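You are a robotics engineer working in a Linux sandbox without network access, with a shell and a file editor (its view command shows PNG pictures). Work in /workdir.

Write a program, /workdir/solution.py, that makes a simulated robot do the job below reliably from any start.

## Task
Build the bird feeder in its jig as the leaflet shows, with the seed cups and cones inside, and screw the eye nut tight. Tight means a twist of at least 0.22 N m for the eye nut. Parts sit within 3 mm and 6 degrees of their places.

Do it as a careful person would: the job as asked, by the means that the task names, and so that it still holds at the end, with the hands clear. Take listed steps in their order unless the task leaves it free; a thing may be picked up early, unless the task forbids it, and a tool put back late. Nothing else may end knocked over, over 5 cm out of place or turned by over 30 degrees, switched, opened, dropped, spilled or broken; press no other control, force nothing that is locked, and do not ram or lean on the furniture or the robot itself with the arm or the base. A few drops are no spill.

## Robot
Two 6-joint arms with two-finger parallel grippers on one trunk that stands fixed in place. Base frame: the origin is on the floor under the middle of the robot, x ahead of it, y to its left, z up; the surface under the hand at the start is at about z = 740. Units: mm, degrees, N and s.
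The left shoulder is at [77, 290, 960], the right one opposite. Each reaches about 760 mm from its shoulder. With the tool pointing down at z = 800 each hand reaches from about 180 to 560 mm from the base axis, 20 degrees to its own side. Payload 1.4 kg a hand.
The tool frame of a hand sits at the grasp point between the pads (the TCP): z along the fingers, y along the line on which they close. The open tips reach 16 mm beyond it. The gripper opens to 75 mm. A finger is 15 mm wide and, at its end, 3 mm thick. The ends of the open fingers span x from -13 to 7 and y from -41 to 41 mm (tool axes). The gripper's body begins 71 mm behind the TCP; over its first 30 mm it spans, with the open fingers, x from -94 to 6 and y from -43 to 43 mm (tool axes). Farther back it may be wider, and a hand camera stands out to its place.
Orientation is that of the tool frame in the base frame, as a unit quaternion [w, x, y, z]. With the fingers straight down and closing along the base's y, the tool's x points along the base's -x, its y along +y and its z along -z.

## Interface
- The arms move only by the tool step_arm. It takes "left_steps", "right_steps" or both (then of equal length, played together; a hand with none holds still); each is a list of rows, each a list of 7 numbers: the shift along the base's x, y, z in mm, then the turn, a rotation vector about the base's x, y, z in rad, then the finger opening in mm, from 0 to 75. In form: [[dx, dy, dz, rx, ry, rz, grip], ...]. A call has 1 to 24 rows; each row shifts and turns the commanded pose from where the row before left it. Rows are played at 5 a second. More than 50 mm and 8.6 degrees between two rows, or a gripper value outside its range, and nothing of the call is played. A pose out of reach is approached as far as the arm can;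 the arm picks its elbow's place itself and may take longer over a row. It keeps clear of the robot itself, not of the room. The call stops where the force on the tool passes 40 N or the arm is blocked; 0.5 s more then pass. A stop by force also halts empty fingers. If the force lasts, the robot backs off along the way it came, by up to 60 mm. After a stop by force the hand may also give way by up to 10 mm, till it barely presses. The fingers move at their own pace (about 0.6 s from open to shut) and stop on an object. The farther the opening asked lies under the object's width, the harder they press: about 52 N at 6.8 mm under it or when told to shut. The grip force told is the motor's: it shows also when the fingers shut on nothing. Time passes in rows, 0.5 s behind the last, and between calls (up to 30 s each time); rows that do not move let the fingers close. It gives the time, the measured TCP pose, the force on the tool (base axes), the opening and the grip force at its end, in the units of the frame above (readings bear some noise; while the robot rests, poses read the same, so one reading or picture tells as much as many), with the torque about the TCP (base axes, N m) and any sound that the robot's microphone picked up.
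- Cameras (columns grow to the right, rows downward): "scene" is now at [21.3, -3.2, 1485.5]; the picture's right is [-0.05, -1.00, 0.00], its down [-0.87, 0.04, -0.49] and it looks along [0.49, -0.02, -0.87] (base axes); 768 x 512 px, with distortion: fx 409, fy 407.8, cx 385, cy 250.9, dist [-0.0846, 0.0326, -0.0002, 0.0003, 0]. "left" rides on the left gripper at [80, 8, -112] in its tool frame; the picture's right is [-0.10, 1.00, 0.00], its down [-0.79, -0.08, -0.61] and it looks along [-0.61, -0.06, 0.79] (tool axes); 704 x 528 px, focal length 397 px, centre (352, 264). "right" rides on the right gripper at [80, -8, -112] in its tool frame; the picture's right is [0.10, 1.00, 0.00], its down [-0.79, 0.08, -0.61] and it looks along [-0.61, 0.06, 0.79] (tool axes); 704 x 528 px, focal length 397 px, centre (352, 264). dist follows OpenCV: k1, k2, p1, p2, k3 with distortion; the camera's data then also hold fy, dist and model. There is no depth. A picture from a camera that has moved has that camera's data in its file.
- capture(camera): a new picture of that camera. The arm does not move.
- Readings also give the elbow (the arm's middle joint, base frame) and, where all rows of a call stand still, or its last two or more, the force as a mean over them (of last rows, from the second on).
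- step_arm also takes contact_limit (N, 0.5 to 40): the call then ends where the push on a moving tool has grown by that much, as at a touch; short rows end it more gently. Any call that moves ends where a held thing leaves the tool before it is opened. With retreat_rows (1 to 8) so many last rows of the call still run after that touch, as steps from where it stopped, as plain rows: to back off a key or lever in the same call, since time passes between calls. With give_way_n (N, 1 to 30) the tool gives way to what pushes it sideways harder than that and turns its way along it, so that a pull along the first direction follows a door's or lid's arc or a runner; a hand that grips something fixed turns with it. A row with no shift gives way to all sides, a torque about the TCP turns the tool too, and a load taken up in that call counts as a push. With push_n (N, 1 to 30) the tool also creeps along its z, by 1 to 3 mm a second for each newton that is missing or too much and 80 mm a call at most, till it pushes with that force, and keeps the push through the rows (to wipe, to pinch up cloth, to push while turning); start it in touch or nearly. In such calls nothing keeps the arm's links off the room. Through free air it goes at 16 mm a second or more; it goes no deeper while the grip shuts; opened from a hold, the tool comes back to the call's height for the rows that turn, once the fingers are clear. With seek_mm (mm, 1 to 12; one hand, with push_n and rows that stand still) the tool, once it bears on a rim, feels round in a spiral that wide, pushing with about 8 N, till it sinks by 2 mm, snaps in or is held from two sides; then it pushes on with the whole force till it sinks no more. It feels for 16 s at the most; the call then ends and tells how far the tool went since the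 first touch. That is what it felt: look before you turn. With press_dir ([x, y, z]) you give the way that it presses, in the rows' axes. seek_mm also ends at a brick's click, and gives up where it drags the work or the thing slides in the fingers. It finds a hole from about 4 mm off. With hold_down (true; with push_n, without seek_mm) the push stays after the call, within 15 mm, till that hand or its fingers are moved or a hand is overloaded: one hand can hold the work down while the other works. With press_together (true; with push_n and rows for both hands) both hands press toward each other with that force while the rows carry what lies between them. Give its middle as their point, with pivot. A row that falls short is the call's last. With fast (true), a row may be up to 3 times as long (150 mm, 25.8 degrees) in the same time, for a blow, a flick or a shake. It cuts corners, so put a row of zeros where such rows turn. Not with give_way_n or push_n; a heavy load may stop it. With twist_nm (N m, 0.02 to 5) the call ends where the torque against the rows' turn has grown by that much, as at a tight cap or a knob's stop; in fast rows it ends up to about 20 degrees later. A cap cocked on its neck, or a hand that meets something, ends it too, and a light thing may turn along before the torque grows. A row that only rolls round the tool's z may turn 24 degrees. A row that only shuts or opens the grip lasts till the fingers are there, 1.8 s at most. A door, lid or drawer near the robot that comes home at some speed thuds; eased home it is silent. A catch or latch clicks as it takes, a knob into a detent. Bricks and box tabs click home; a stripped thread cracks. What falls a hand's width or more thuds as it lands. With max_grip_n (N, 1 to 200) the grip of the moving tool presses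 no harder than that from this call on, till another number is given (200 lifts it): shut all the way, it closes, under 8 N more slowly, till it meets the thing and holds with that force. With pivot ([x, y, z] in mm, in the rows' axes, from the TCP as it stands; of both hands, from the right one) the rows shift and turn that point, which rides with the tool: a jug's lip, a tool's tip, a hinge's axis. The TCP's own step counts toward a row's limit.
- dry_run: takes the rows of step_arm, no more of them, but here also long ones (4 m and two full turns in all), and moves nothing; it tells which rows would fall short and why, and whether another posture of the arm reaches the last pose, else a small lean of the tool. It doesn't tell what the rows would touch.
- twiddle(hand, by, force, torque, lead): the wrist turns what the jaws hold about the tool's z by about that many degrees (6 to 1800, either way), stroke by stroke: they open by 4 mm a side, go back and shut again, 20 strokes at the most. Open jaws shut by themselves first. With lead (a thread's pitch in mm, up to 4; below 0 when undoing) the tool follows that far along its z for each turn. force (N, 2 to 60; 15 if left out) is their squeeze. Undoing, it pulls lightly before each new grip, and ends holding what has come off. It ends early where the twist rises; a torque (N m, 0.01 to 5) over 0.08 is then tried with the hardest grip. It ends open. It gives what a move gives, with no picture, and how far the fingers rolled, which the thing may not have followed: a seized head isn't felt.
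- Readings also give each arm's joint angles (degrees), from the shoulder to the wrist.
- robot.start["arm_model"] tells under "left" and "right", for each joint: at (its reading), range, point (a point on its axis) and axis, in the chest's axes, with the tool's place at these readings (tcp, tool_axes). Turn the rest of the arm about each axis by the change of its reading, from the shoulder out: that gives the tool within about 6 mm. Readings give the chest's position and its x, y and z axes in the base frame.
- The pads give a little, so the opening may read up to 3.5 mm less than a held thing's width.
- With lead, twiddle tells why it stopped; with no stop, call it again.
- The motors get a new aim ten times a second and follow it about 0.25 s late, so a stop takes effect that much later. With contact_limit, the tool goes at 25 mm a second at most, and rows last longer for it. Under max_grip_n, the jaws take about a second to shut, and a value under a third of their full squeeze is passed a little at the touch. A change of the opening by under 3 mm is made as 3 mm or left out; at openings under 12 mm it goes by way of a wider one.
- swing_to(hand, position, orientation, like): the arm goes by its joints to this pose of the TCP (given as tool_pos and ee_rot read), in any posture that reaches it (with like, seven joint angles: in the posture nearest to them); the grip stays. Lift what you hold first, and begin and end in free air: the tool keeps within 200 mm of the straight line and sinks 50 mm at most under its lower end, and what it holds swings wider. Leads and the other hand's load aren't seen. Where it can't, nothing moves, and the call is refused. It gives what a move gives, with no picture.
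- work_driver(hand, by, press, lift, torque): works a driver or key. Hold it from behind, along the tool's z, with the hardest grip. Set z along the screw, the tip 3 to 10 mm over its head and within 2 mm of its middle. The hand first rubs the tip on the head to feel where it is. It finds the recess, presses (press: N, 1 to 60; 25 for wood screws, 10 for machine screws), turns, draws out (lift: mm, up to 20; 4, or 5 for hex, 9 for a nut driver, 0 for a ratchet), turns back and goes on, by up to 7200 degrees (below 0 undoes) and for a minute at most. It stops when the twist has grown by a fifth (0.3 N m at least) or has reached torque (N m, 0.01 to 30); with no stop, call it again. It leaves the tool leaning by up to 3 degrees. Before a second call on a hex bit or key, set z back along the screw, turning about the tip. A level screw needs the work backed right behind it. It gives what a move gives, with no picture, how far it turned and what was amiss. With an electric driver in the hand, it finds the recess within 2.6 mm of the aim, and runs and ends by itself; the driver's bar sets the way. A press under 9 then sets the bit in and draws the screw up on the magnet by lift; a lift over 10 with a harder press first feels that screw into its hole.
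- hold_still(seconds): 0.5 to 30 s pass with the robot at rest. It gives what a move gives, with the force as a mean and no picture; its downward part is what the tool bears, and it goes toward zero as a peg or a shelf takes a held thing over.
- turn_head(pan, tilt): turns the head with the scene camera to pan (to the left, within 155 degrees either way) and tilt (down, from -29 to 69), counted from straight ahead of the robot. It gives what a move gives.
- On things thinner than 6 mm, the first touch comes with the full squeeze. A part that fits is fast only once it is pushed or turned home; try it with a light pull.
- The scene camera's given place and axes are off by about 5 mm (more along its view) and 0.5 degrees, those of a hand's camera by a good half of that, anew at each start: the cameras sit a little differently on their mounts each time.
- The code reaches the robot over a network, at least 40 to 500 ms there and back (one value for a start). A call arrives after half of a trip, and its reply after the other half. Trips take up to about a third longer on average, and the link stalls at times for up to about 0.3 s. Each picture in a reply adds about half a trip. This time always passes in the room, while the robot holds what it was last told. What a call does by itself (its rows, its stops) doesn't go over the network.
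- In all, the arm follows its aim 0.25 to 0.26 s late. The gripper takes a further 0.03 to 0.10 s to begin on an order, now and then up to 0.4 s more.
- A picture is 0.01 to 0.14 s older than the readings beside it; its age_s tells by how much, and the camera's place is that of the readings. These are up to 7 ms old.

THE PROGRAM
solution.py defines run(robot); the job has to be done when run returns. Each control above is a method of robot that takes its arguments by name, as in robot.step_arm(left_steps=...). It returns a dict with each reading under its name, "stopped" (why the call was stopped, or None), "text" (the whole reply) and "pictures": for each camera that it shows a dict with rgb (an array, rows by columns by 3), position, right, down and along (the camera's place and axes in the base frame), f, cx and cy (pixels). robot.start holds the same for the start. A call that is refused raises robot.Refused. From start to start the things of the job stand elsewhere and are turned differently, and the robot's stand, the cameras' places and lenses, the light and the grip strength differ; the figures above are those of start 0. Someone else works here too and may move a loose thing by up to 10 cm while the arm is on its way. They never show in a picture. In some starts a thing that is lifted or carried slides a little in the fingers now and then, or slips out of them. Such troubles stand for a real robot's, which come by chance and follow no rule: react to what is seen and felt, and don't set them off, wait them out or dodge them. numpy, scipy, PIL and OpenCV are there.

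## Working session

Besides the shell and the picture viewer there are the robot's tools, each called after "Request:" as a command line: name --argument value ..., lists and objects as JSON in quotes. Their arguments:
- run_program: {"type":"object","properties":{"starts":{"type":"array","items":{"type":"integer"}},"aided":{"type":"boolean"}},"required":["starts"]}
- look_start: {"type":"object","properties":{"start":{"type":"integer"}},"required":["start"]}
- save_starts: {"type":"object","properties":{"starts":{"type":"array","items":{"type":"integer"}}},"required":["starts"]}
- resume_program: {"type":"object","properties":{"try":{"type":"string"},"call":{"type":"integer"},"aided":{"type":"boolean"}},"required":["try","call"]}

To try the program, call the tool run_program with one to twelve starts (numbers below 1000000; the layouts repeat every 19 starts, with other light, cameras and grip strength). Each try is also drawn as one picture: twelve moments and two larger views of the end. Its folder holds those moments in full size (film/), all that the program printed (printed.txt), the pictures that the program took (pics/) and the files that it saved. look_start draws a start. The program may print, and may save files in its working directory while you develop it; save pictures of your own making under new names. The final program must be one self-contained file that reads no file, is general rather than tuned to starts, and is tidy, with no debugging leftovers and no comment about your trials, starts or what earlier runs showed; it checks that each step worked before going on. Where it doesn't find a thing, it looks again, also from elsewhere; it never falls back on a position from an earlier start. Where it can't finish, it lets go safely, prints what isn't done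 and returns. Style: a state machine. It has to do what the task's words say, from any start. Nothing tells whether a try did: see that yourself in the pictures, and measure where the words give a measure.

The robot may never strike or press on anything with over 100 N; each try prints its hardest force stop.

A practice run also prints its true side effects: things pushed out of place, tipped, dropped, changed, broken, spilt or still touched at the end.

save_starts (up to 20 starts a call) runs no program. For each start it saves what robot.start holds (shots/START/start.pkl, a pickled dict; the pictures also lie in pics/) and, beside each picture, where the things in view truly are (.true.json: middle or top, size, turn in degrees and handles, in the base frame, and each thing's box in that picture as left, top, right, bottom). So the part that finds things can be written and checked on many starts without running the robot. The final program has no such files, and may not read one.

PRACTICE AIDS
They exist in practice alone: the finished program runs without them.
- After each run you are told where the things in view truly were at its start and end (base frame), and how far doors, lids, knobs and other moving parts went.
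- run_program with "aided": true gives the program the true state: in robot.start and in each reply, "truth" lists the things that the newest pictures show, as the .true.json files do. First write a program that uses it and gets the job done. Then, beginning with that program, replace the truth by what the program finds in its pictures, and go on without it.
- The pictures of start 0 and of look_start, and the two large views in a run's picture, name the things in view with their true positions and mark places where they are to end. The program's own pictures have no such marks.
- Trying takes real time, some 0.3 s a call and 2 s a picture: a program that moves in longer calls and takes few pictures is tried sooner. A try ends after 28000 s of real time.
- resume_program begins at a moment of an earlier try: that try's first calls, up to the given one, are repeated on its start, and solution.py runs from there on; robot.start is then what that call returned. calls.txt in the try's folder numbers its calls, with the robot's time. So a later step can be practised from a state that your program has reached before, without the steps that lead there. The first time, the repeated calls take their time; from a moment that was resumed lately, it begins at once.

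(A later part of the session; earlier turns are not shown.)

```bash
cd /workdir && cat src/a_head.py src/b_shapes.py src/c_arm.py
```

```text
"""Builds the bird feeder in its jig, step by step as the leaflet shows."""
import heapq
import itertools
from dataclasses import dataclass
from functools import cached_property, lru_cache

import cv2
import numpy as np
from scipy.sparse.csgraph import dijkstra
from scipy.spatial import ConvexHull, cKDTree
from scipy.spatial.transform import Rotation

HANDS = ("left", "right")
X, Y, Z = np.eye(3)
RNG = np.random.default_rng(1)


# ---------------------------------------------------------------- poses (4 x 4, mm)

def unit(v):
    return v / np.maximum(np.linalg.norm(v, axis=-1, keepdims=True), 1e-9)


def rotation(vector):
    return cv2.Rodrigues(np.asarray(vector, float))[0]


def rotation_vector(matrix):
    return Rotation.from_matrix(matrix).as_rotvec()


def frame(position=(0, 0, 0), axes=None):
    pose = np.eye(4)
    pose[:3, 3] = position
    if axes is not None:
        pose[:3, :3] = axes
    return pose


def shift(x=0.0, y=0.0, z=0.0):
    return frame((x, y, z))


def turn(axis, degrees):
    return frame(axes=rotation(axis * np.radians(degrees)))


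def inverse(pose):
    return frame(-pose[:3, :3].T @ pose[:3, 3], pose[:3, :3].T)


def apply(pose, points):
    return points @ pose[:3, :3].T + pose[:3, 3]


def moved(pose, offset):
    return frame(pose[:3, 3] + offset, pose[:3, :3])


def nudged(pose, twist):
    """The pose shifted by twist[:3] and turned by twist[3:] about its own origin (base axes)."""
    return frame(pose[:3, 3] + twist[:3], rotation(twist[3:]) @ pose[:3, :3])


def twist_between(start, end):
    return np.r_[end[:3, 3] - start[:3, 3], rotation_vector(end[:3, :3] @ start[:3, :3].T)]


def gap(a, b):
    """Distance (mm) and angle (degrees) between two poses."""
    twist = twist_between(a, b)
    return np.linalg.norm(twist[:3]), np.degrees(np.linalg.norm(twist[3:]))


def spread(mm, degrees):
    """Covariance of a twist."""
    return np.diag(np.r_[np.ones(3) * mm, np.radians(np.ones(3) * degrees)] ** 2)


def skew(v):
    return np.array([[0, -v[2], v[1]], [v[2], 0, -v[0]], [-v[1], v[0], 0]])


def lever(offset):
    """Maps a twist about one point to the same motion about a point that far off."""
    matrix = np.eye(6)
    matrix[:3, 3:] = -skew(offset)
    return matrix


# ---------------------------------------------------------------- solids

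class Convex:
    """The convex hull of some points, with its face planes and edges."""

    def __init__(self, points):
        hull = ConvexHull(np.asarray(points, float))
        self.corners = hull.points[hull.vertices]
        planes = np.unique(hull.equations.round(6), axis=0)
        self.normals, self.offsets = planes[:, :3], planes[:, 3]
        self.centre = (self.corners.min(0) + self.corners.max(0)) / 2
        self.radius = np.linalg.norm(self.corners - self.centre, axis=1).max()
        self.triangles = hull.points[hull.simplices]
        self.edges = []
        for i, neighbours in enumerate(hull.neighbors):
            for k, j in enumerate(neighbours):
                first, second = hull.equations[i, :3], hull.equations[j, :3]
                if j > i and first @ second < 0.9999:
                    self.edges.append((*np.delete(self.triangles[i], k, 0), first, second))

    def distance(self, points):
        return (self.normals @ points.T + self.offsets[:, None]).max(0)

    def span(self, origin, rays):
        """Where the rays enter and leave."""
        slope = rays @ self.normals.T + 1e-12
        reach = -(self.normals @ origin + self.offsets) / slope
        return np.where(slope < 0, reach, -np.inf).max(1), np.where(slope > 0, reach, np.inf).min(1)


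def box(xs, ys, zs):
    return Convex(list(itertools.product(xs, ys, zs)))


def slab(outline, half):
    """An outline in x and z, with a thickness along y."""
    return Convex([(x, y, z) for x, z in outline for y in (-half, half)])


def lathe(profile, pose=np.eye(4), sides=24):
    """A solid of revolution about z, from (radius, height) pairs."""
    angles = np.arange(sides) * 2 * np.pi / sides
    return Convex(apply(pose, np.array([(r * np.cos(a), r * np.sin(a), z) for r, z in profile for a in angles])))


def rod(radius, zs, pose=np.eye(4), sides=16):
    return lathe([(radius, z) for z in zs], pose, sides)


def hoop(radius, wire, height):
    """The pieces of a ring that stands in the plane of x and z."""
    cuts = [[(np.cos(a) * (radius + wire * np.cos(b)), wire * np.sin(b), height + np.sin(a) * (radius + wire * np.cos(b)))
             for b in np.arange(14) * np.pi / 7] for a in np.arange(15) * np.pi / 7]
    return [Convex(a + b) for a, b in zip(cuts, cuts[1:])]


def both(half):
    return -half, half


class Shape:
    """A union of convex pieces, each given as (solid, cuts taken out of it...)."""

    def __init__(self, *pieces, spacing=1.5):
        self.pieces = [piece if isinstance(piece, tuple) else (piece,) for piece in pieces]
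        self.corners = np.vstack([piece[0].corners for piece in self.pieces])
        self.centre = (self.corners.min(0) + self.corners.max(0)) / 2
        self.radius = np.linalg.norm(self.corners - self.centre, axis=1).max()
        self.spacing = spacing
        self._outline = self._skin = None

    def distance(self, points):
        nearest = np.full(len(points), np.inf)
        for solid, *cuts in self.pieces:
            distance = solid.distance(points)
            for cut in cuts:
                distance = np.maximum(distance, 1e-4 - cut.distance(points))
            nearest = np.minimum(nearest, distance)
        return nearest

    def cast(self, origin, rays):
        """How far each unit ray goes before it meets the shape."""
        depth = np.full(len(rays), np.inf)
        for solid, *cuts in self.pieces:
            near = rays_near(origin, rays, solid.centre, solid.radius)
            if not len(near):
                continue
            enter, leave = solid.span(origin, rays[near])
            hit = leave > np.maximum(enter, 0)
            near, enter, leave = near[hit], enter[hit], leave[hit]
            spans = [cut.span(origin, rays[near]) for cut in cuts]
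            for start, end in spans * 2:
                enter = np.where((start - 0.01 < enter) & (enter < end), end, enter)
            depth[near] = np.minimum(depth[near], np.where(enter < leave - 0.01, enter, np.inf))
        return depth

    @property
    def outline(self):
        """Points along the edges: place, tangent, way out, two face normals, whether round, length."""
        if self._outline is None:
            rows = []
            for piece in self.pieces:
                for solid in piece:
                    for a, b, first, second in solid.edges:
                        smooth = first @ second > 0.88
                        if smooth and solid is not piece[0]:
                            continue
                        length = np.linalg.norm(b - a)
                        count = int(length / self.spacing + 0.77) or 1
                        rows += [[*(a + (b - a) * (k + 0.5) / count), *((b - a) / length), *first, *second,
                                  smooth, length / count] for k in range(count)]
            rows = np.array(rows)
            place, tangent, first, second = (rows[:, k:k + 3] for k in (0, 3, 6, 9))
            smooth = rows[:, 12] > 0
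            angles = (np.arange(24)[:, None, None] + 0.37) * np.pi / 12
            around = np.cos(angles) * first + np.sin(angles) * np.cross(tangent, first)
            outside = self.distance((place + 0.2 * around).reshape(-1, 3)).reshape(24, -1) > 0
            share = outside.sum(0)
            keep = np.where(smooth, abs(share - 12) <= 3, (share % 24 > 0) & (abs(share - 12) > 1))
            out = unit((around * outside[..., None]).sum(0))
            self._outline = [column[keep] for column in (place, tangent, out, first, second, smooth, rows[:, 13],
                                                         (np.arange(len(rows)) * 0.6180339887) % 1)]
        return self._outline

    @cached_property
    def wire(self):
        """Points along the edges of the uncut pieces, some 15 mm apart."""
        points = np.vstack([np.linspace(a, b, int(np.linalg.norm(b - a) / 15) + 2)
                            for piece in self.pieces for a, b, *_ in piece[0].edges])
        return np.unique(points.round(3), axis=0)

    @property
    def skin(self):
        """Points all over the surface, a few mm apart."""
        if self._skin is None:
            points = [self.outline[0]]
            for piece in self.pieces:
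                for a, b, c in piece[0].triangles:
                    count = int(np.linalg.norm(np.cross(b - a, c - a)) / (4 * self.spacing ** 2))
                    weights = (np.arange(count)[:, None] * (0.7548776662, 0.5698402910) + 0.5) % 1
                    weights = np.where(weights.sum(1, keepdims=True) > 1, 1 - weights, weights)
                    points.append(a + weights @ np.array([b - a, c - a]))
            points = np.vstack(points)
            points = points[abs(self.distance(points)) < 0.1]
            self._skin = points[np.unique((points / (2 * self.spacing)).round(), axis=0, return_index=True)[1]]
        return self._skin


def rays_near(origin, rays, centre, radius):
    offset = centre - origin
    square = offset @ offset - radius ** 2
    return np.arange(len(rays)) if square <= 0 else np.flatnonzero(rays @ offset > np.sqrt(square))



# ---------------------------------------------------------------- the arms' geometry

UPPER_ARM, FOREARM, FOREARM_BEND, WRIST_LINK = 264.0, 252.24, 13.76, 74.0
TCP_FROM_WRIST = np.array([44.0, 0.0, 166.3])
LOWEST = np.array([-140.0, -80.0, 23.0, -85.0, 8.0, -114.0])
HIGHEST = np.array([165.0, 110.0, 165.0, 85.0, 172.0, 114.0])
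SIDE = {"left": -1, "right": 1}
OTHER = {"left": "right", "right": "left"}


def arm_base(hand):
    return np.array([60.0, -300.0 * SIDE[hand], 960.1])


def joint_frames(hand, q):
    """The frame behind each joint, and last that of the tool."""
    side = SIDE[hand]
    steps = (frame(arm_base(hand)) @ turn(Z, side * q[0]),
             shift(20) @ turn(Y, q[1]),
             shift(z=UPPER_ARM) @ turn(Y, q[2] - FOREARM_BEND),
             shift(z=FOREARM) @ turn(Y, q[3] + FOREARM_BEND),
             shift(z=WRIST_LINK) @ turn(X, side * (q[4] - 90)),
             turn(Z, side * q[5]),
             frame(TCP_FROM_WRIST))
    return np.array(list(itertools.accumulate(steps, np.matmul)))


def tool_pose(hand, q):
    return joint_frames(hand, q)[-1]


def jacobian(hand, q):
    """The tool's twist for one degree of each joint."""
    frames = joint_frames(hand, q)
    axes = frames[range(6), :3, (2, 1, 1, 1, 0, 2)] * np.array([SIDE[hand], 1, 1, 1, SIDE[hand], SIDE[hand]])[:, None]
    return np.vstack([np.cross(axes, frames[6, :3, 3] - frames[:6, :3, 3]).T, axes.T]) * np.pi / 180


def joints_for(hand, poses):
    """The joint angles that give these tool poses; beyond its reach the elbow's angle runs out of range."""
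    side, axes = SIDE[hand], poses[..., :3, :3]
    wrist = poses[..., :3, 3] - axes @ TCP_FROM_WRIST - arm_base(hand)
    yaw = np.arctan2(wrist[..., 1], wrist[..., 0])
    cos, sin = np.cos(yaw)[..., None], np.sin(yaw)[..., None]
    ahead, across = cos * axes[..., 0, :] + sin * axes[..., 1, :], cos * axes[..., 1, :] - sin * axes[..., 0, :]
    pitch = np.arctan2(ahead[..., 2], axes[..., 2, 2]) % (2 * np.pi)
    out = np.hypot(wrist[..., 0], wrist[..., 1]) - 20 - WRIST_LINK * np.sin(pitch)
    up = wrist[..., 2] - WRIST_LINK * np.cos(pitch)
    fold = (out ** 2 + up ** 2 - UPPER_ARM ** 2 - FOREARM ** 2) / (2 * UPPER_ARM * FOREARM)
    elbow = np.arccos(fold.clip(-1, 1))
    shoulder = np.arctan2(out, up) - np.arctan2(FOREARM * np.sin(elbow), UPPER_ARM + FOREARM * np.cos(elbow))
    q = np.degrees(np.stack([side * yaw, shoulder, elbow, pitch - shoulder - elbow,
                             -side * np.arcsin(across[..., 2].clip(-1, 1)),
                             side * np.arctan2(across[..., 0], across[..., 1])], -1))
    q[..., 2] -= 100 * np.maximum(fold - 1, 0)
    return q + (0, 0, FOREARM_BEND, -FOREARM_BEND, 90, 0)


def slack(q):
    """Degrees to the nearest joint limit."""
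    return np.minimum(q - LOWEST, HIGHEST - q).min(-1)


def read_pose(reply, hand):
    return frame(reply[hand + "_tool_pos"], Rotation.from_quat(np.roll(reply[hand + "_ee_rot"], -1)).as_matrix())


FINGER = ((16.1, -2.7, 5.1, 0.1, 2.6), (14.1, -6.0, 5.6, 0, 3.0), (-2.1, -20.9, 5.7, 0.2, 5.8), (-11.9, -30.0, 5.8, 0.9, 7.6),
          (-26.0, -42.2, 5.8, 1.7, 13.4), (-34.5, -52.9, 5.9, 2.8, 19.5), (-44.2, -66.6, 5.9, 4.6, 28.6))


def finger(sign, opening):
    """The pieces of one finger, from its cross-sections: z, back, front, inner face, outer face."""
    return [Convex([(x, sign * (opening / 2 + y), z) for z, back, front, *faces in pair for x in (back, front) for y in faces])
            for pair in zip(FINGER, FINGER[1:])]


PALM = [box((-97, 9), both(48), (-104, -68)), box((-94, 6), both(45), (-68, -56)), rod(32, (-200, -104), shift(-44), 10)]
HAND_CAMERA = [box((-20, 66), both(16), (-130, -108)), box((60, 100), both(26), (-138, -98))]


@lru_cache(None)
def gripper(opening, camera=True):
    ends = [box(xs, sign * (opening / 2 + np.array(ys)), zs) for sign in (-1, 1)
            for xs, ys, zs in (((-9.5, 6), (0, 3), (4, 16)), ((-91, 6), (4.6, 30), (-56, -44)))]
    return Shape(*finger(-1, opening), *finger(1, opening), *ends, *PALM, *HAND_CAMERA * camera, spacing=3)


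BALLS = ([(1, (0, 0, z), 45) for z in (90, 150, 210)] + [(2, (0, 0, 0), 60)]
         + [(2, (-58 * (1 - k), 0, 14 + 238 * k), 44) for k in np.linspace(0, 1, 7)]
         + [(3, (0, 0, 50), 42), (3, (-55, 0, WRIST_LINK), 42), (4, (0, 0, 0), 40)])
BALL_LINKS, BALL_PLACES, BALL_RADII = (np.array(column) for column in zip(*BALLS))
ROBOT_STAND = Shape(box((-70, 162), both(412), (868, 895)), rod(45, (895, 1560), shift(-40)),
                    *[rod(50, (895, 1010), shift(*arm_base(hand)[:2])) for hand in HANDS])


def ball_centres(hand, q):
    """The middles of the balls that stand for the arm's links."""
    frames = joint_frames(hand, q)[BALL_LINKS]
    return np.einsum("nij,nj->ni", frames[:, :3, :3], BALL_PLACES) + frames[:, :3, 3]
```

```bash
cd /workdir && cat src/d_kit.py src/e_drive.py
```

```text
# ---------------------------------------------------------------- the kit; its origin is the middle of the base's top

TABLE_HEIGHT = 740.0
MAT_TOP, TABLE_TOP, ROD_TOP, ROOF_PITCH = -30.0, -38.0, 146.7, 22.0
SIGNS = (-1, 1)


def roof(x):
    return 107.0 - abs(x) * np.tan(np.radians(ROOF_PITCH))


def on_roof(x):
    return shift(x, 0, roof(x)) @ turn(Y, np.sign(x) * ROOF_PITCH)


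def mirrored(*outline):
    return [(sign * x, z) for sign in SIGNS for x, z in outline]


BASE = Shape(
    (box(both(70.1), both(95.1), (-20, 0)),
     *[box(both(20.2), (s * 71.8, s * 84.2), (-18, 0)) for s in SIGNS],
     *[rod(15.3, (-15, 0), shift(s * 32), 32) for s in SIGNS],
     *[box((s * 45, s * 70.1), (t * 39.8, t * 50.2), (-15.1, -4.7)) for s in SIGNS for t in SIGNS]),
    rod(2.9, (0, ROD_TOP)), *[rod(2.9, (0, 15.7), shift(0, s * 45)) for s in SIGNS])
JIG_AND_RACKS = Shape(
    box(both(78.2), both(103.1), (MAT_TOP, -20)),
    *[(box((s * 50.2, s * 78.2), (t * 75.1, t * 103.1), (-20, -12)),
       box((s * 50.2, s * 70.1), (t * 75.1, t * 95.1), (-20, -12))) for s in SIGNS for t in SIGNS],
    box((-35.3, 115.3), (-215.8, -134.2), (MAT_TOP, -14)),
    *[box((x - 5, x + 5), (122, 400), (MAT_TOP, -22)) for x in (-15, 95)],
    *[box((x - 3.9, x + 3.9), (125, 284.6), (MAT_TOP, -22)) for x in (-145.5, -110.5)],
    *[box((x - 8, x + 8), (-375, -235), (MAT_TOP, -20)) for x in (0, 80)],
    *[box((x - 8, x + 8), (y + t * 3.5, y + t * 9.7), (-20, -11)) for x in (0, 80) for y in (-255, -305) for t in SIGNS],
    *[rod(2.5, (MAT_TOP, -16), shift(-115, y)) for y in (-160.3, -230.3)])
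MAT = Shape(box((-190, 149.7), both(409.7), (TABLE_TOP, MAT_TOP)), spacing=4)
TABLE = Shape(box((-220, 500), both(900), (TABLE_TOP - 100, TABLE_TOP)))
LEAFLET = Shape(box((165, 400), (-330, 330), (TABLE_TOP, 40)), box((200, 400), (-330, 330), (40, 130)),
                box((240, 400), (-330, 330), (130, 260)))

TURNED = [turn(Z, angle) for angle in (0, 180)]
ROUND = [turn(Z, angle) for angle in range(0, 360, 15)]


def pinches(points, width, cost=0.0, axes=np.eye(4), depths=(0, 6, 10)):
    """Places where the pads can take a part, closing along y of the given axes."""
    return [(shift(*point) @ axes, width, cost + 0.02 * abs(point[0]), depths) for point in points]


@dataclass(eq=False)
class Kind:
    """One kind of part: its shape, the turns that leave it alike, how it can be held and how it can lie."""
    name: str
    shape: Shape
    twins: list
    pinches: list
    rests: list
    tones: tuple
    squeeze: float = 200

    @cached_property
    def template(self):
        """A few points on the edges (place, direction, face normals, whether round), and a few inside."""
        place, tangent, _, first, second, smooth, length, _ = self.shape.outline
        chosen = RNG.choice(len(place), 130, p=length / length.sum())
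        direction = np.where(smooth[:, None], unit(first + second), tangent)
        inner = RNG.uniform(self.shape.corners.min(0), self.shape.corners.max(0), (600, 3))
        inner = inner[self.shape.distance(inner) < -1.5][:24]
        return *[column[chosen].astype(np.float32) for column in (place, direction, first, second)], smooth[chosen], inner

    @cached_property
    def grasps(self):
        """Poses of the tool in the part's frame, with the width held and how poor the hold is."""
        found = []
        for pinch, width, cost, depths in self.pinches:
            for depth, lean, flip in itertools.product(depths, range(0, 360, 10), TURNED):
                pose = pinch @ turn(Y, lean) @ flip @ shift(2.5 - 0.2 * depth, 0, -depth)
                if gripper(width + 2).distance(apply(inverse(pose), self.shape.skin)).min() > 0:
                    found.append((pose, width, cost + 0.1 * depth))
        return [np.array(column) for column in zip(*found)]


# Tones: red over green and green over blue (as logarithms, less those of the mat), and how busy the texture is,
# each as a mean and a spread.
WOOD = (((0.37, 0.44, 0.05), (0.06, 0.06, 0.1)),)
RED = (((0.97, 0.2, 0.03), (0.15, 0.1, 0.1)),)
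GREEN = (((-0.37, 0.35, 0.03), (0.1, 0.08, 0.1)),)
SEEDS = (((0.28, 0.5, 0.11), (0.06, 0.08, 0.05)),)
PAPER = (((0.13, 0.19, 0.03), (0.06, 0.08, 0.04)), ((0.21, 0.41, 0.035), (0.04, 0.06, 0.02)))
STEEL = (((0.08, 0.1, 0.16), (0.1, 0.13, 0.09)),)
BACKGROUND = (((0.26, 0.39, 0.01), (0.035, 0.04, 0.02)), ((0, 0, 0.01), (0.04, 0.05, 0.02)))

ACROSS = turn(X, 90)
PERCH = Kind("perch", Shape(box(both(33), both(5), both(5))),
             [turn(X, angle) @ end for angle in range(0, 360, 90) for end in TURNED],
             pinches([(x, 0, 0) for x in (5, 12, 18, 24)], 10, depths=(6, 10)), [np.eye(4)], WOOD)
CUP = Kind("seed cup", Shape(rod(15, (0, 39.5), sides=24), spacing=1), ROUND,
           pinches([(0, 0, z) for z in (23, 30)], 30, depths=(4, 9)), [np.eye(4), turn(Y, 90)], PAPER, 25)
CONE = Kind("cone", Shape(lathe([(9, 0), (15.5, 7), (18, 18), (17, 30), (13, 42), (5, 54)]), spacing=1), ROUND,
            pinches([(0, 0, 20)], 36, depths=(2, 6)), [np.eye(4), turn(Y, 100)], SEEDS, 25)
GABLE = Kind("gable", Shape(
    (box(both(72), both(6), (0, 24.4)), *[box((s * 58.5, s * 65.7), both(6), (11, 24.4)) for s in SIGNS]),
    box(both(20), both(6), (-16, 0)),
    *[slab(mirrored(*pair), 6) for pair in (((58.5, 24.4), (39.9, 29.2)), ((39.9, 29.2), (32, 43.3)),
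                                            ((32, 43.3), (35.9, 59.4)))],
    (slab(mirrored((35.9, 59.4), (56, 73.7), (56, roof(56)), (7.7, roof(7.7))), 6), box(both(7.7), both(6), (85.2, 104))),
    *[rod(2.9, (0, 9.1), on_roof(s * x)) for s in SIGNS for x in (19.4, 50)]), TURNED,
    pinches([(0, 0, 72), (0, 0, 55), (24, 0, 80), (42, 0, 78), (20, 0, 45), (45, 0, 13)], 12, depths=(0, 6))
    + pinches([(0, 0, -8)], 40, 2, turn(Z, 90), (6, 10)), [ACROSS], WOOD)
RAIL = Kind("side rail", Shape((box(both(94), both(3), both(13)),
                                *[box((s * 71.2, s * 85), both(3), (-13, -4.4)) for s in SIGNS])), TURNED,
            pinches([(x, 0, 4) for x in (0, 15, 28, 42, 56)], 6) + pinches([(x, 0, 0) for x in (0, 50)], 26, 2, ACROSS, (10, 13)),
            [ACROSS, np.eye(4), turn(X, 180)], RED)
BEAM = Kind("ridge beam", Shape((box(both(94), both(7), both(12)), box(both(3.5), both(3.5), both(12)),
                                 *[box((s * 71.3, s * 84.8), both(7), (-12, -6.4)) for s in SIGNS])), TURNED,
            pinches([(x, 0, 3) for x in (0, 16, 30, 44, 58)], 14) + pinches([(x, 0, 0) for x in (0, 25, 50)], 24, 2, ACROSS, (6, 10)),
            [np.eye(4), ACROSS, turn(X, 180)], WOOD)
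SLAT = Kind("roof slat", Shape((box(both(100), both(16), both(3.5)), *[rod(3.5, both(3.5), shift(s * 78)) for s in SIGNS])),
            [end @ face for end in TURNED for face in (np.eye(4), turn(X, 180))],
            pinches([(x, 0, 0) for x in (0, 20, 38, 55)], 32, depths=(8, 11, 13)), [np.eye(4)], GREEN)
BOARD = Kind("ridge board", Shape((Convex([(x, y, z) for x in both(100) for y, z in mirrored((15, 0), (15, 10.7), (12.5, 15))]),
                                   Convex([(x, y, z) for x in both(100) for y, z in mirrored((15, 0), (0, 6))]),
                                   box(both(3.6), both(3.6), (0, 15)))), TURNED,
             pinches([(x, 0, 6) for x in (0, 18, 36, 54, 72)], 30, depths=(7, 10, 12)), [np.eye(4), turn(X, 180), ACROSS], RED)
BEAD = Kind("spacer", Shape((rod(11, both(5), sides=24), rod(3.3, both(5))), spacing=1),
            [spin @ face for spin in ROUND for face in (np.eye(4), turn(X, 180))],
            pinches([(0, 0, 0)], 22, depths=(8, 11, 13)), [np.eye(4), ACROSS], WOOD)
NUT = Kind("eye nut", Shape(rod(9.5, (0, 16), sides=24), *hoop(12.5, 3.2, 31), spacing=1), TURNED,
           pinches([(0, 0, 31)], 6.4, depths=(0,)) + pinches([(0, 0, 40)], 6.4, 0.5, depths=(4, 8))
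           + [pinch for angle in range(0, 180, 30) for pinch in pinches([(0, 0, 8)], 19, 0, turn(Z, angle), (8, 11))],
           [np.eye(4), turn(X, 100)], STEEL)

RACKED = ([(PERCH, shift(-127.7, 142 + 42 * k, -17), 0) for k in range(4)]
          + [(SLAT, shift(40, 142 + 60 * k, -18.5), 0) for k in range(4)]
          + [(GABLE, shift(40, y, -14), 16) for y in (-150, -200)]
          + [(RAIL, shift(40, y, -7), 9) for y in (-255, -305)])
LOOSE = (CUP, CUP, CONE, CONE, BEAM, BOARD, BEAD, NUT)


@dataclass(eq=False)
class Seat:
    """A part's place in the feeder: the way it goes in, how far, and how much of that it must be led."""
    kind: Kind
    pose: np.ndarray
    way: np.ndarray
    travel: float
    led: float


ALONG = turn(Z, 90)
LEAFLET_STEPS = (
    [Seat(PERCH, shift(s * 81, t * 45, -10), -s * X, 22, 22) for s in (1, -1) for t in SIGNS],
    [Seat(CUP, shift(s * 32, 0, -15), -Z, 15, 8) for s in (1, -1)],
    [Seat(CONE, shift(0, s * 45), -Z, 15.7, 15.7) for s in SIGNS],
    [Seat(GABLE, shift(0, s * 78), -Z, 16, 16) for s in (1, -1)],
    [Seat(RAIL, shift(s * 62.1, 0, 15.4) @ ALONG, -Z, 13.4, 9) for s in (1, -1)],
    [Seat(BEAM, shift(0, 0, 91.6) @ ALONG, -Z, 67.1, 52)],
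    [Seat(SLAT, on_roof(x) @ shift(z=3.5) @ ALONG, -on_roof(x)[:3, 2], 9.1, 2) for x in (50, 19.4, -19.4, -50)],
    [Seat(BOARD, shift(0, 0, 108.5) @ ALONG, -Z, 32.2, 15)],
    [Seat(BEAD, shift(0, 0, 128.5), -Z, 23.2, 10)],
    [Seat(NUT, shift(0, 0, ROD_TOP - 2), -Z, 2, 2)])


# ---------------------------------------------------------------- driving the arms

DEAD_BAND = np.array([0.14, 0.27, 0.32, 0.58, 0.52, 0.52])
STICK_SLIP = np.array([0.11, 0.13, 0.16, 0.16, 0.13, 0.13])
JOINT_SETS = [list(chosen) for count in range(1, 7) for chosen in itertools.combinations(range(6), count)]


def nominal_mount(hand):
    """The hand's camera in the tool frame."""
    place = np.array([80.0, -8.0 * SIDE[hand], -112.0])
    along = unit(np.array([0, 0, -9.0]) - place)
    right = unit(np.cross(along, Z))
    return frame(place, np.array([right, np.cross(along, right), along]).T)


class Arm:
    """One arm: its readings, and a Kalman filter for how far it truly stands from them.

    The filter holds the joints' offsets, their drift with posture, a shift of the arm's base and a twist of the tool.
    """

    DRIFT = np.array([0.12, 0.15, 0.2, 0.3, 0.3, 0.25])

    def __init__(self, hand, reply):
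        self.hand, self.mount = hand, nominal_mount(hand)
        self.state = np.zeros(21)
        self.cov = np.diag(np.r_[1, 1, 1.2, 2.2, 2.5, 2.2, self.DRIFT, 8, 8, 1, 1, 1, 1, np.radians([0.3] * 3)] ** 2)
        self.q = joints_for(hand, read_pose(reply, hand))
        self.lag = np.zeros(6)
        self.grip = self.width = 75.0
        self.read(reply)

    def read(self, reply):
        q = joints_for(self.hand, read_pose(reply, self.hand))
        kept = np.exp(-(abs(q - self.q).clip(0, 1) * 0.2 + np.linalg.norm(q - self.q) / 60))
        fade = np.r_[np.ones(6), kept, np.ones(9)]
        self.state *= fade
        self.cov *= np.outer(fade, fade)
        self.cov[6:12, 6:12] += np.diag((1 - kept ** 2) * self.DRIFT ** 2)
        self.q, self.width = q, reply[self.hand + "_grip_width"]
        self.force = np.array(reply[self.hand + "_wrist_force"])

    @property
    def offsets(self):
        return self.state[:6] + self.state[6:12]

    def pose_at(self, q):
        return moved(tool_pose(self.hand, q + self.offsets), self.state[12:15]) @ nudged(np.eye(4), self.state[15:])

    @property
    def pose(self):
        return self.pose_at(self.q)

    def joints(self, poses):
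        """The readings at which the tool truly has these poses."""
        bare = shift(*-self.state[12:15]) @ poses @ inverse(nudged(np.eye(4), self.state[15:]))
        return joints_for(self.hand, bare) - self.offsets

    def camera(self):
        """The camera's pose, its covariance, and how it depends on the filter's state."""
        tool, joints = self.pose, jacobian(self.hand, self.q + self.offsets)
        camera = tool @ self.mount
        rows = lever(camera[:3, 3] - tool[:3, 3]) @ np.hstack([joints, joints, np.eye(6, 3), np.kron(np.eye(2), tool[:3, :3])])
        return camera, rows @ self.cov @ rows.T + spread(0.12, 0.03), rows

    def learn(self, pose, cov):
        """Takes in where a picture has shown the camera to be."""
        camera, before, rows = self.camera()
        gain = self.cov @ rows.T @ np.linalg.inv(before)
        self.state += gain @ twist_between(camera, pose)
        self.cov -= gain @ (before - cov) @ gain.T


class Drive:
    """Sends the arms along paths of joint angles, and leads each joint by what its friction holds back."""

    def __init__(self, robot):
        self.robot = robot
        self.arms = [Arm(hand, robot.start) for hand in HANDS]

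    def other(self, arm):
        return self.arms[1 - self.arms.index(arm)]

    def call(self, control, **arguments):
        reply = getattr(self.robot, control)(**arguments)
        for arm in self.arms:
            arm.read(reply)
        return reply

    def step(self, arm, twists, **options):
        return self.call("step_arm", **{arm.hand + "_steps": [[*map(float, twist), float(arm.grip)] for twist in twists]},
                         **options)

    def follow(self, arm, path, still=1, **options):
        """Plays the path, one row for each of its postures; returns the last reply."""
        postures = np.vstack([arm.q, *path, *[path[-1]] * still])
        lags = [arm.lag]
        for change in np.diff(postures, axis=0):
            lags.append(np.where(abs(change) > 0.02, np.sign(change) * DEAD_BAND, lags[-1]))
        commands = [tool_pose(arm.hand, q) for q in postures + lags]
        twists = [twist_between(a, b) for a, b in zip(commands, commands[1:])]
        for first in range(0, len(twists), 24):
            reply = self.step(arm, twists[first:first + 24], **options)
            if reply["stopped"]:
                arm.lag = np.zeros(6)
                return reply
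        arm.lag = lags[-1] + 0.5 * (postures[-1] - arm.q).clip(-DEAD_BAND, DEAD_BAND)
        return reply

    def sweep(self, arm, postures, pace=38.0):
        """Goes through the postures, on straight lines of the joints, with a gentle start and end."""
        corners = np.vstack([arm.q, *postures])
        fine = np.vstack([np.linspace(a, b, 40)[1:] for a, b in zip(corners, corners[1:])])
        tools = [tool_pose(arm.hand, q) for q in np.vstack([arm.q, fine])]
        spent = np.cumsum([max(mm / pace, degrees / 6.5, 1e-6) for mm, degrees in map(gap, tools, tools[1:])])
        count = int(spent[-1]) + 4
        speed = np.minimum(np.minimum(np.arange(1, count + 1), np.arange(count, 0, -1)) / 3, 1)
        times = np.cumsum(speed) / speed.sum() * spent[-1]
        path = np.array([np.interp(times, np.r_[0, spent], np.r_[first, column]) for first, column in zip(arm.q, fine.T)]).T
        return self.follow(arm, path)

    def line(self, arm, *goals, pace=10.0, still=1, **options):
        """Moves the tool through the goals on straight lines, by at most pace mm a row."""
        poses = []
        for start, goal in zip((arm.pose, *goals), goals):
            twist, (mm, degrees) = twist_between(start, goal), gap(start, goal)
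            count = int(max(mm, 5 * degrees) / pace) + 1
            poses += [nudged(start, twist * (k + 1) / count) for k in range(count)]
        return self.follow(arm, arm.joints(np.array(poses)), still, **options)

    def trim(self, arm, goal, metric, tries=5):
        """Brings the tool near the goal by small steps of as few joints as will do; returns the error left.

        The metric maps a twist of the tool to an error of which 1 is just good enough.
        """
        for _ in range(tries):
            error = metric @ twist_between(arm.pose, goal)
            if np.linalg.norm(error) < 1:
                break
            effect, options = metric @ jacobian(arm.hand, arm.q + arm.offsets), []
            for chosen in JOINT_SETS:
                change = np.zeros(6)
                change[chosen] = np.linalg.lstsq(effect[:, chosen], error, rcond=None)[0]
                scatter = np.sum((effect * STICK_SLIP)[:, chosen] ** 2)
                options.append((np.sum((effect @ change - error) ** 2) + 0.5 * scatter + 0.1 * change @ change, change))
            self.follow(arm, [arm.q + min(options, key=lambda option: option[0])[1]], still=2)
        return np.linalg.norm(metric @ twist_between(arm.pose, goal))

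    def set_grip(self, arm, opening, **options):
        arm.grip = float(np.clip(opening, 0, 75))
        return self.step(arm, np.zeros((1, 6)), **options)
```

```bash
cd /workdir && cat src/f_vision.py src/g_find.py
```

```text
# ---------------------------------------------------------------- seeing

@dataclass(eq=False)
class Body:
    """A rigid thing: its shape, its pose, the covariance of that pose, and whether its edges are looked for."""
    shape: Shape
    pose: np.ndarray
    cov: np.ndarray = None
    traced: bool = True


class View:
    """One picture, as from a pinhole camera whose pose is x right, y down, z along."""

    BINS = 8

    def __init__(self, picture):
        self.focal = np.array([picture["f"], picture.get("fy", picture["f"])], float)
        self.middle = np.array([picture["cx"], picture["cy"]], float)
        image = np.ascontiguousarray(picture["rgb"]).astype(np.float32)
        if "dist" in picture:
            matrix = np.array([[self.focal[0], 0, self.middle[0]], [0, self.focal[1], self.middle[1]], [0, 0, 1]])
            image = cv2.undistort(image, matrix, np.array(picture["dist"], float))
        self.rgb = image
        self.size = np.array(image.shape[1::-1])
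        axes = Rotation.from_matrix(np.array([picture[k] for k in ("right", "down", "along")]).T).as_matrix()
        self.pose = frame(picture["position"], axes)
        self.told = self.pose.copy()
        self.cov = None
        self.channels = cv2.GaussianBlur(image @ np.float32([[0.33, 0.9, -0.45], [0.34, -0.9, -0.45], [0.33, 0, 0.9]]),
                                         (0, 0), 0.7)
        self._maps = {}

    def project(self, points):
        local = (points - self.pose[:3, 3]) @ self.pose[:3, :3]
        return local[..., :2] / np.maximum(local[..., 2:], 1e-3) * self.focal + self.middle

    def rays(self, pixels):
        flat = (np.atleast_2d(pixels) - self.middle) / self.focal
        return unit(np.c_[flat, np.ones(len(flat))] @ self.pose[:3, :3].T)

    def on_plane(self, pixels, height):
        rays = self.rays(pixels)
        return self.pose[:3, 3] + rays * ((height - self.pose[2, 3]) / rays[:, 2:])

    def inside(self, pixels, margin=4):
        return ((pixels > margin) & (pixels < self.size - margin)).all(-1)

    def pixel_motion(self, points):
        """How the points' pixels move as the points move: n x 2 x 3."""
        local = (points - self.pose[:3, 3]) @ self.pose[:3, :3]
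        axes = self.pose[:3, :3].T
        return (axes[None, :2] - (local[:, :2] / local[:, 2:])[:, :, None] * axes[2]) \
            * (self.focal[None, :, None] / local[:, 2, None, None])

    def sample(self, image, pixels):
        flat = pixels.reshape(-1, pixels.shape[-2], 2).astype(np.float32) if pixels.ndim > 2 \
            else pixels[:, None].astype(np.float32)
        return cv2.remap(image, flat, None, cv2.INTER_LINEAR, borderMode=cv2.BORDER_REPLICATE) \
            .reshape(*pixels.shape[:-1], -1)

    def edge_map(self, blur):
        """For each edge direction, how much edge lies near each pixel, less what is common there."""
        if not self._maps:
            smooth = cv2.GaussianBlur(self.channels, (0, 0), 0.7)
            gx, gy = cv2.Sobel(smooth, cv2.CV_32F, 1, 0, scale=0.125), cv2.Sobel(smooth, cv2.CV_32F, 0, 1, scale=0.125)
            ones = np.ones(3, np.float32)
            xx, yy, xy = (gx * gx) @ ones, (gy * gy) @ ones, (gx * gy) @ ones
            contrast = np.sqrt(xx + yy) / (smooth[..., 0] + 25)
            contrast = np.maximum(contrast - 0.8 * cv2.GaussianBlur(np.minimum(contrast, 0.04), (0, 0), 3), 0)
            strength = contrast / (contrast + 0.02)
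            angle = np.arctan2(2 * xy, xx - yy)
            self._maps[0] = [strength * np.maximum(np.cos(angle - 2 * np.pi * k / self.BINS), 0) ** 3
                             for k in range(self.BINS)]
        if blur not in self._maps:
            self._maps[blur] = np.array([cv2.GaussianBlur(layer, (0, 0), blur) for layer in self._maps[0]]) * np.sqrt(blur)
        return self._maps[blur]

    def edge_scores(self, points, bins, blur):
        """For each set of edge points, how much edge of their directions lies there."""
        return self.edge_at(self.project(points), bins, blur).mean(-1)

    def edge_at(self, pixels, bins, blur):
        column, row = ((pixels[..., k] + 0.5).astype(int).clip(0, self.size[k] - 1) for k in (0, 1))
        return self.edge_map(blur)[bins, row, column]


def in_sight(eye, points, bodies):
    """Which of the points none of the bodies hides from the eye."""
    depth = np.linalg.norm(points - eye, axis=1)
    rays, seen = (points - eye) / depth[:, None], np.ones(len(points), bool)
    for body in bodies:
        near = rays_near(eye, rays, apply(body.pose, body.shape.centre), body.shape.radius)
        near = near[seen[near]]
        if len(near):
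            axes = body.pose[:3, :3]
            seen[near] = body.shape.cast((eye - body.pose[:3, 3]) @ axes, rays[near] @ axes) > depth[near] - 0.2
    return seen


def shown_edges(view, bodies, traced, pitch):
    """The edge points of the traced bodies that the view should show, some pitch pixels apart: place, tangent, owner."""
    eye, columns = view.pose[:3, 3], [np.zeros((0, 10))]
    for index, body in enumerate(bodies):
        if body.traced if traced is None else body in traced:
            place, tangent, out, first, second, smooth, length, rank = body.shape.outline
            sight = place - (eye - body.pose[:3, 3]) @ body.pose[:3, :3]
            seen = length * np.linalg.norm(np.cross(tangent, sight), axis=1) * view.focal[0] / (sight ** 2).sum(1)
            keep = (rank * pitch < seen) & (~smooth | ((first * sight).sum(1) * (second * sight).sum(1) < 0))
            keep &= view.inside(view.project(apply(body.pose, place)))
            columns.append(np.c_[place[keep], tangent[keep], np.full(keep.sum(), index),
                                 apply(body.pose, place[keep] + 0.3 * out[keep])])
    table = np.vstack(columns)
    table = table[in_sight(eye, table[:, 7:], bodies)]
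    return table[:, :3], table[:, 3:6], table[:, 6].astype(int)


class Trace:
    """The model edges that a view should show, as points in their bodies' frames."""

    def __init__(self, view, bodies, traced=None, pitch=4.0, edges=None):
        self.view, self.bodies = view, bodies
        self.place, self.tangent, self.owner = edges or shown_edges(view, bodies, traced, pitch)
        self.update()

    def update(self):
        poses = np.array([body.pose for body in self.bodies])[self.owner]
        self.points = np.einsum("nij,nj->ni", poses[:, :3, :3], self.place) + poses[:, :3, 3]
        self.pixels = self.view.project(self.points)
        self.motion = self.view.pixel_motion(self.points)
        self.along = unit(np.einsum("nij,njk,nk->ni", self.motion, poses[:, :3, :3], self.tangent))
        self.across = self.along[:, ::-1] * (-1, 1)

    def of(self, bodies):
        return np.isin(self.owner, [i for i, body in enumerate(self.bodies) if body in bodies])

    def bins(self):
        return (np.arctan2(self.across[:, 1], self.across[:, 0]) / np.pi * View.BINS).round().astype(int) % View.BINS

    def jacobian(self, origin):
        """Pixel motion for a twist of the points about the origin: n x 2 x 6."""
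        return np.concatenate([self.motion, np.cross((self.points - origin)[:, None], self.motion)], axis=2)

    def measure(self, reach):
        """Finds the picture's edges across each model edge: their offsets and how clear they are."""
        steps = np.arange(-reach - 2, reach + 3)
        grid = self.pixels[:, None] + steps[:, None] * self.across[:, None]
        profile = sum(self.view.sample(self.view.channels, grid + k * self.along[:, None]) for k in (-1.5, 0, 1.5)) / 3
        slope = np.linalg.norm(profile[:, 2:] - profile[:, :-2], axis=2) / 2
        before, here, after = slope[:, :-2], slope[:, 1:-1], slope[:, 2:]
        contrast = np.maximum(here - 0.6, 0) / (profile[:, 2:-2, 0] + 25)
        self.clarity = np.where((here >= before) & (here > after), contrast ** 2 / (contrast ** 2 + 0.018 ** 2), 0)
        self.offsets = steps[2:-2] + 0.5 * (after - before) / np.maximum(2 * here - before - after, 1e-6)
        self.anchor, self.normal = self.pixels.copy(), self.across.copy()

    def match(self, width):
        """For each point, the offset to the likeliest edge and the weight that it deserves."""
        offsets = self.offsets - ((self.pixels - self.anchor) * self.normal).sum(1)[:, None]
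        likely = self.clarity * np.exp(-0.5 * (offsets / width) ** 2)
        rows, best = np.arange(len(offsets)), likely.argmax(1)
        return offsets[rows, best], likely[rows, best] ** 2 / (likely.sum(1) + 0.05)

    def support(self, bodies=None):
        """How well the picture's edges bear the model out (0 to 1), and over how many points."""
        chosen = np.ones(len(self.owner), bool) if bodies is None else self.of(bodies)
        if not chosen.any():
            return 0.0, 0
        return self.match(1.0)[1][chosen].mean(), int(chosen.sum())


def search(traces, movers, origin, cov, count=1500):
    """The twist about the origin, drawn from cov, that lays the movers' edges best on those of the pictures."""
    root = np.linalg.cholesky(cov + 1e-12 * np.eye(6))
    sets = []
    for trace in traces:
        chosen = np.flatnonzero(trace.of(movers))
        if len(chosen) > 5:
            chosen = chosen[np.linspace(0, len(chosen) - 1, min(len(chosen), 260)).astype(int)]
            sets.append((trace.view, trace.pixels[chosen].astype(np.float32),
                         (trace.jacobian(origin)[chosen] @ root).reshape(-1, 6).astype(np.float32), trace.bins()[chosen]))
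    if not sets:
        return np.zeros(6)
    stacked = np.vstack([motion for _, _, motion, _ in sets])
    values, vectors = np.linalg.eigh(2 * stacked.T @ stacked / len(stacked))
    draws = np.vstack([np.zeros(6), 1.2 * RNG.standard_normal((count, 6))])
    widest = np.sqrt(values[-1])
    for blur in [b for b in (8, 4) if widest > 1.5 * b] + [2, 2, 1, 1]:
        score = -0.002 * (draws ** 2).sum(1)
        for view, pixels, motion, bins in sets:
            tried = pixels + (draws.astype(np.float32) @ motion.T).reshape(len(draws), -1, 2)
            score += view.edge_at(tried, bins, blur).sum(1) * 2 / len(stacked)
        best = draws[np.argsort(-score)[:count // 40]]
        step = 1 / np.sqrt(values / (0.5 * blur) ** 2 + 4)
        draws = np.vstack([best, np.repeat(best, 20, 0) + (RNG.standard_normal((20 * len(best), 6)) * step) @ vectors.T])
    return root @ best[0]


def adjust(traces, free, widths=(3, 2, 1.4, 1, 0.8, 0.8), ties=(), priors=None):
    """Moves the free views and bodies till the edges agree; returns the covariance of each.

    A tie (a, b, pose of b in a, covariance) holds two of them together.
    """
    slots = {item: slice(6 * k, 6 * k + 6) for k, item in enumerate(free)}
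    priors = priors or {item: item.pose for item in free}
    for trace in traces:
        trace.update()
    traces = [trace for trace in traces if len(trace.owner)]
    for trace in traces:
        trace.measure(int(2.5 * widths[0]) + 1)
    for width in widths:
        information, pull = 1e-9 * np.eye(6 * len(free)), np.zeros(6 * len(free))
        for item, slot in slots.items():
            if item.cov is not None:
                weight = np.linalg.inv(item.cov)
                information[slot, slot] += weight
                pull[slot] += weight @ twist_between(item.pose, priors[item])
        for a, b, relative, cov in ties:
            rows = np.zeros((6, len(pull)))
            rows[:, slots[b]] = np.eye(6)
            if a in slots:
                rows[:, slots[a]] = -lever(b.pose[:3, 3] - a.pose[:3, 3])
            weighted = rows.T @ np.linalg.inv(cov)
            information += weighted @ rows
            pull += weighted @ twist_between(b.pose, a.pose @ relative)
        for trace in traces:
            offset, weight = trace.match(width)
            rows, across = np.zeros((len(offset), len(pull))), np.einsum("ni,nij->nj", trace.normal, trace.motion)
            for item, slot in slots.items():
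                chosen, sign = (slice(None), -1) if item is trace.view else (trace.of([item]), 1)
                rows[chosen, slot] = sign * np.c_[across[chosen], np.cross(trace.points[chosen] - item.pose[:3, 3], across[chosen])]
            weighted = rows.T * (weight / width ** 2)
            information += weighted @ rows
            pull += weighted @ offset
        cov = np.linalg.inv(information)
        step = cov @ pull
        for item, slot in slots.items():
            item.pose = nudged(item.pose, step[slot])
        for trace in traces:
            trace.update()
    return {item: cov[slot, slot] for item, slot in slots.items()}



# ---------------------------------------------------------------- finding loose parts

def likeness(features, tones):
    return np.max([np.exp(-0.5 * (((features - np.float32(mean)) / np.float32(size)) ** 2).sum(-1)) for mean, size in tones], axis=0)


def tone_features(view):
    logs = np.log(cv2.GaussianBlur(view.rgb, (0, 0), 0.8) + 8)
    light = logs.mean(2)
    busy = cv2.GaussianBlur(abs(light - cv2.GaussianBlur(light, (0, 0), 2)), (0, 0), 2)
    return np.dstack([logs[..., 0] - logs[..., 1], logs[..., 1] - logs[..., 2], busy])


class Scan:
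    """What a located picture shows besides the bodies that are known."""

    def __init__(self, view, tint):
        self.view, self.bodies, self.maps = view, [], {}
        self.features = tone_features(view) - tint
        self.plain = likeness(self.features, BACKGROUND)
        layers = view.edge_map(0.5)
        angles = 2 * np.pi * np.arange(View.BINS) / View.BINS
        self.lines = np.einsum("khw,kc->hwc", layers, np.float32([np.cos(angles), np.sin(angles)]).T)
        self.depth = np.full(view.size[::-1], np.inf, np.float32)
        self.free = np.ones(view.size[::-1], np.float32)

    def explain(self, bodies):
        """Takes these bodies' edges and colours out of what is to be searched."""
        view, eye = self.view, self.view.pose[:3, 3]
        self.bodies += bodies
        self.maps.clear()
        columns, rows = np.meshgrid(*[np.arange(1.5, size, 4) for size in view.size])
        rays, depth = view.rays(np.c_[columns.ravel(), rows.ravel()]), np.full(columns.size, np.inf, np.float32)
        for body in bodies:
            if body.shape is not MAT:
                near, axes = rays_near(eye, rays, apply(body.pose, body.shape.centre), body.shape.radius), body.pose[:3, :3]
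                depth[near] = np.minimum(depth[near], body.shape.cast((eye - body.pose[:3, 3]) @ axes, rays[near] @ axes))
        depth = cv2.resize(depth.reshape(columns.shape), view.size, interpolation=cv2.INTER_NEAREST)
        self.depth = np.minimum(self.depth, depth)
        self.free[cv2.dilate(np.isfinite(depth).astype(np.uint8), np.ones((5, 5))) > 0] = 0
        known = np.zeros(view.size[::-1], np.uint8)
        column, row = Trace(view, self.bodies, [body for body in bodies if body.traced], 1).pixels.round().astype(int).T
        known[row, column] = 1
        self.lines[cv2.dilate(known, np.ones((5, 5))) > 0] = 0

    def layers(self, kind, blur):
        """For each pixel: the edge direction (doubled), how well the colour suits the kind, and the free depth."""
        if (kind, blur) not in self.maps:
            colour = np.log((likeness(self.features, kind.tones) + 0.1) / (0.7 * self.plain + 0.16)) / 2
            colour = np.minimum(colour, self.free)
            self.maps[kind, blur] = cv2.copyMakeBorder(
                np.dstack([cv2.GaussianBlur(self.lines, (0, 0), blur) * blur ** 0.7, cv2.GaussianBlur(colour, (0, 0), blur),
                           self.depth])[2:-2, 2:-2], 2, 2, 2, 2, cv2.BORDER_CONSTANT, value=0).astype(np.float32)
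        return self.maps[kind, blur]

    def read(self, layers, points):
        """The layers' values at these points (n x 3 x m, in the camera's frame), and whether the points can be seen."""
        view = self.view
        flat = points[:, :2] / np.maximum(points[:, 2:], 1)
        column, row = ((flat[:, k] * float(view.focal[k]) + float(view.middle[k]) + 0.5).clip(0, view.size[k] - 1).astype(np.int32)
                       for k in (0, 1))
        values = layers.reshape(-1, 4)[row * int(view.size[0]) + column]
        return values, (points ** 2).sum(1) < (values[..., 3] + 4) ** 2, flat

    def score(self, kind, poses, blur):
        """How strongly the picture speaks for a part of this kind at each of the poses; blur is in mm."""
        place, direction, first, second, smooth, inner = kind.template
        local = (inverse(self.view.pose) @ poses).astype(np.float32)
        axes, origin = local[:, :3, :3], local[:, :3, 3:]
        scale = self.view.focal[0] / max(self.view.pose[2, 3] - TABLE_HEIGHT, 150) / 1.15
        layers = self.layers(kind, max(round(blur * scale), 1))
        values, seen, _ = self.read(layers, axes @ inner.T.astype(np.float32) + origin)
        scores = (values[..., 2] * seen).mean(1)
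        rows = np.flatnonzero(seen.any(1))
        axes, origin = axes[rows], origin[rows]
        eye = -(origin.transpose(0, 2, 1) @ axes)[:, 0]
        facing = [(eye @ normal.T - (place * normal).sum(1)) / np.linalg.norm(eye, axis=1, keepdims=True) for normal in (first, second)]
        shown = np.where(smooth, abs(facing[0] + facing[1]) < 0.55, np.where(facing[0] * facing[1] < 0, 1, 0.4 * (facing[0] > 0)))
        values, seen, flat = self.read(layers, axes @ place.T + origin)
        heading = axes @ direction.T
        dx, dy = (heading[:, k] - flat[:, k] * heading[:, 2] for k in (0, 1))
        length = np.sqrt(dx * dx + dy * dy) + 1e-6
        agreement = (values[..., 0] * (dx * dx - dy * dy) + values[..., 1] * 2 * dx * dy) / length * np.where(smooth, 1, -1)
        scores[rows] += 1.5 * (shown * seen * (agreement - 0.12 * length)).sum(1) / (shown * length).sum(1)
        return scores * min(scale, 1.0) ** 0.5


class Floor:
    """The heights of the table and of what is known to lie on it."""

    def __init__(self, kit, bodies):
        self.corner = kit[:2, 3] - (320, 800)
        cells = self.corner + 4 * np.stack(np.meshgrid(range(200), range(400), indexing="ij"), -1)
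        on_mat = MAT.distance(apply(inverse(kit), np.c_[cells.reshape(-1, 2), np.full(80000, kit[2, 3] + MAT_TOP - 1)])) < 0
        self.heights = np.where(on_mat, MAT_TOP, TABLE_TOP).reshape(200, 400) + kit[2, 3]
        for body in bodies:
            points = apply(body.pose, body.shape.skin)
            np.maximum.at(self.heights, self.cells(points), points[:, 2])

    def cells(self, points):
        return tuple(((points[..., k] - self.corner[k]) / 4).round().astype(int).clip(0, size - 1) for k, size in enumerate((200, 400)))

    def settle(self, kind, rest, places, headings):
        """The poses in which a part comes to rest on what lies under it."""
        poses = np.tile(np.eye(4), (len(places), 1, 1))
        poses[:, :3, :3] = Rotation.from_rotvec(np.outer(headings, Z)).as_matrix()
        poses[:, :2, 3] = places[:, :2]
        lying = rest @ shift(*-kind.shape.centre)
        skin = apply(lying, kind.shape.skin)
        under = skin[skin[:, 2] < skin[:, 2].min() + 3]
        under = under[np.linspace(0, len(under) - 1, 40).astype(int)]
        heights = self.heights[self.cells(under @ poses[:, :3, :3].transpose(0, 2, 1) + poses[:, None, :3, 3])] - under[:, 2]
        slopes = np.linspace(-0.2, 0.2, 17) if kind.shape.radius > 50 else np.zeros(1)
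        lifts = (heights[:, None] - slopes[:, None] * under[:, 0]).max(2) + 4 * abs(slopes)
        poses[:, 2, 3] = lifts.min(1) - 4 * abs(slopes[lifts.argmin(1)])
        poses[:, :3, :3] = poses[:, :3, :3] @ Rotation.from_rotvec(np.outer(-slopes[lifts.argmin(1)], Y)).as_matrix()
        return poses @ lying


def resting_doubt(kind, pose):
    """The covariance of a part's pose when it was found lying there."""
    long = kind.shape.radius > 50
    axis = np.outer(pose[:3, 0], pose[:3, 0]) * long
    cov = np.diag(np.r_[3, 3, 1.5 + 2 * long, np.radians([2, 2, 10 - 7 * long])] ** 2)
    cov[3:, 3:] += axis * np.radians(9) ** 2
    return cov


def guesses(scans, floor, kind, places, count=3):
    """The likeliest poses for a part of this kind with its middle near one of the places, each with its score."""
    found = []
    for rest in kind.rests:
        lying = apply(rest, kind.shape.skin)
        middles = np.c_[places[:, :2], floor.heights[floor.cells(places)] + np.ptp(lying[:, 2]) / 2]
        appeal = np.zeros(len(places))
        for scan in scans:
            values, seen, _ = scan.read(scan.layers(kind, 3), apply(inverse(scan.view.pose), middles).T[None])
            appeal += (seen * values[..., 2])[0]
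        spots = middles[np.argsort(-appeal - 0.25 * RNG.gumbel(size=len(appeal)))[:500]]
        spots = np.repeat(spots, 3 if kind.shape.radius < 50 else 8, 0)
        headings = RNG.uniform(0, 2 * np.pi, len(spots))
        for blur in (5, 4, 3, 2, 1.5, 1.5):
            poses = floor.settle(kind, rest, spots, headings)
            scores = sum(scan.score(kind, poses, blur) for scan in scans)
            order, best = np.argsort(-scores), []
            while len(order) and len(best) < 4 * (count + 2):
                near = np.linalg.norm(spots[order, :2] - spots[order[0], :2], axis=1) < 0.6 * kind.shape.radius + 8
                best += list(np.resize(order[near][:4], 4))
                order = order[~near]
            leaders = [(scores[k], poses[k]) for k in best[::4]]
            draws = RNG.standard_normal((25 * len(best), 3)) * (np.arange(25 * len(best))[:, None] % 25 > 0)
            spots, headings = np.repeat(spots[best], 25, 0), np.repeat(headings[best], 25)
            spots[:, :2] += 0.7 * blur * draws[:, :2] + np.c_[np.cos(headings), np.sin(headings)] \
                * RNG.normal(0, 0.03 * blur * kind.shape.radius, (len(spots), 1)) * draws[:, :1].astype(bool)
            headings += draws[:, 2] * blur / kind.shape.radius * RNG.choice((1, 1, 5), len(spots))
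        found += leaders
    return sorted(found, key=lambda guess: -guess[0])[:2 * count]


def fitted(scans, kind, pose):
    """A guess brought onto the pictures' edges: how strongly they speak for it, and the body."""
    body = Body(kind.shape, pose, resting_doubt(kind, pose))
    priors = {body: pose}
    for widths in ((2.5, 1.8, 1.3), (1.3, 1, 1)):
        traces = [Trace(scan.view, [*scan.bodies, body], [body], 2) for scan in scans]
        cov = adjust(traces, [body], widths, priors=priors)[body]
    body.cov = cov + spread(0.7, 1)
    shares, counts = np.array([trace.support() for trace in traces]).T
    scores = [scan.score(kind, body.pose[None], 1.2)[0] for scan in scans]
    return sum(scores) + 2 * (shares - 0.35) @ counts / max(counts.max(), 1), body


def best_guess(scans, floor, kind, places):
    """The score and the body of the part of this kind that the pictures show best near the places."""
    found = guesses(scans, floor, kind, places)
    return max((fitted(scans, kind, pose) for score, pose in found if score >= min(0.7 * found[0][0], found[0][0])), key=lambda fit: fit[0])
```

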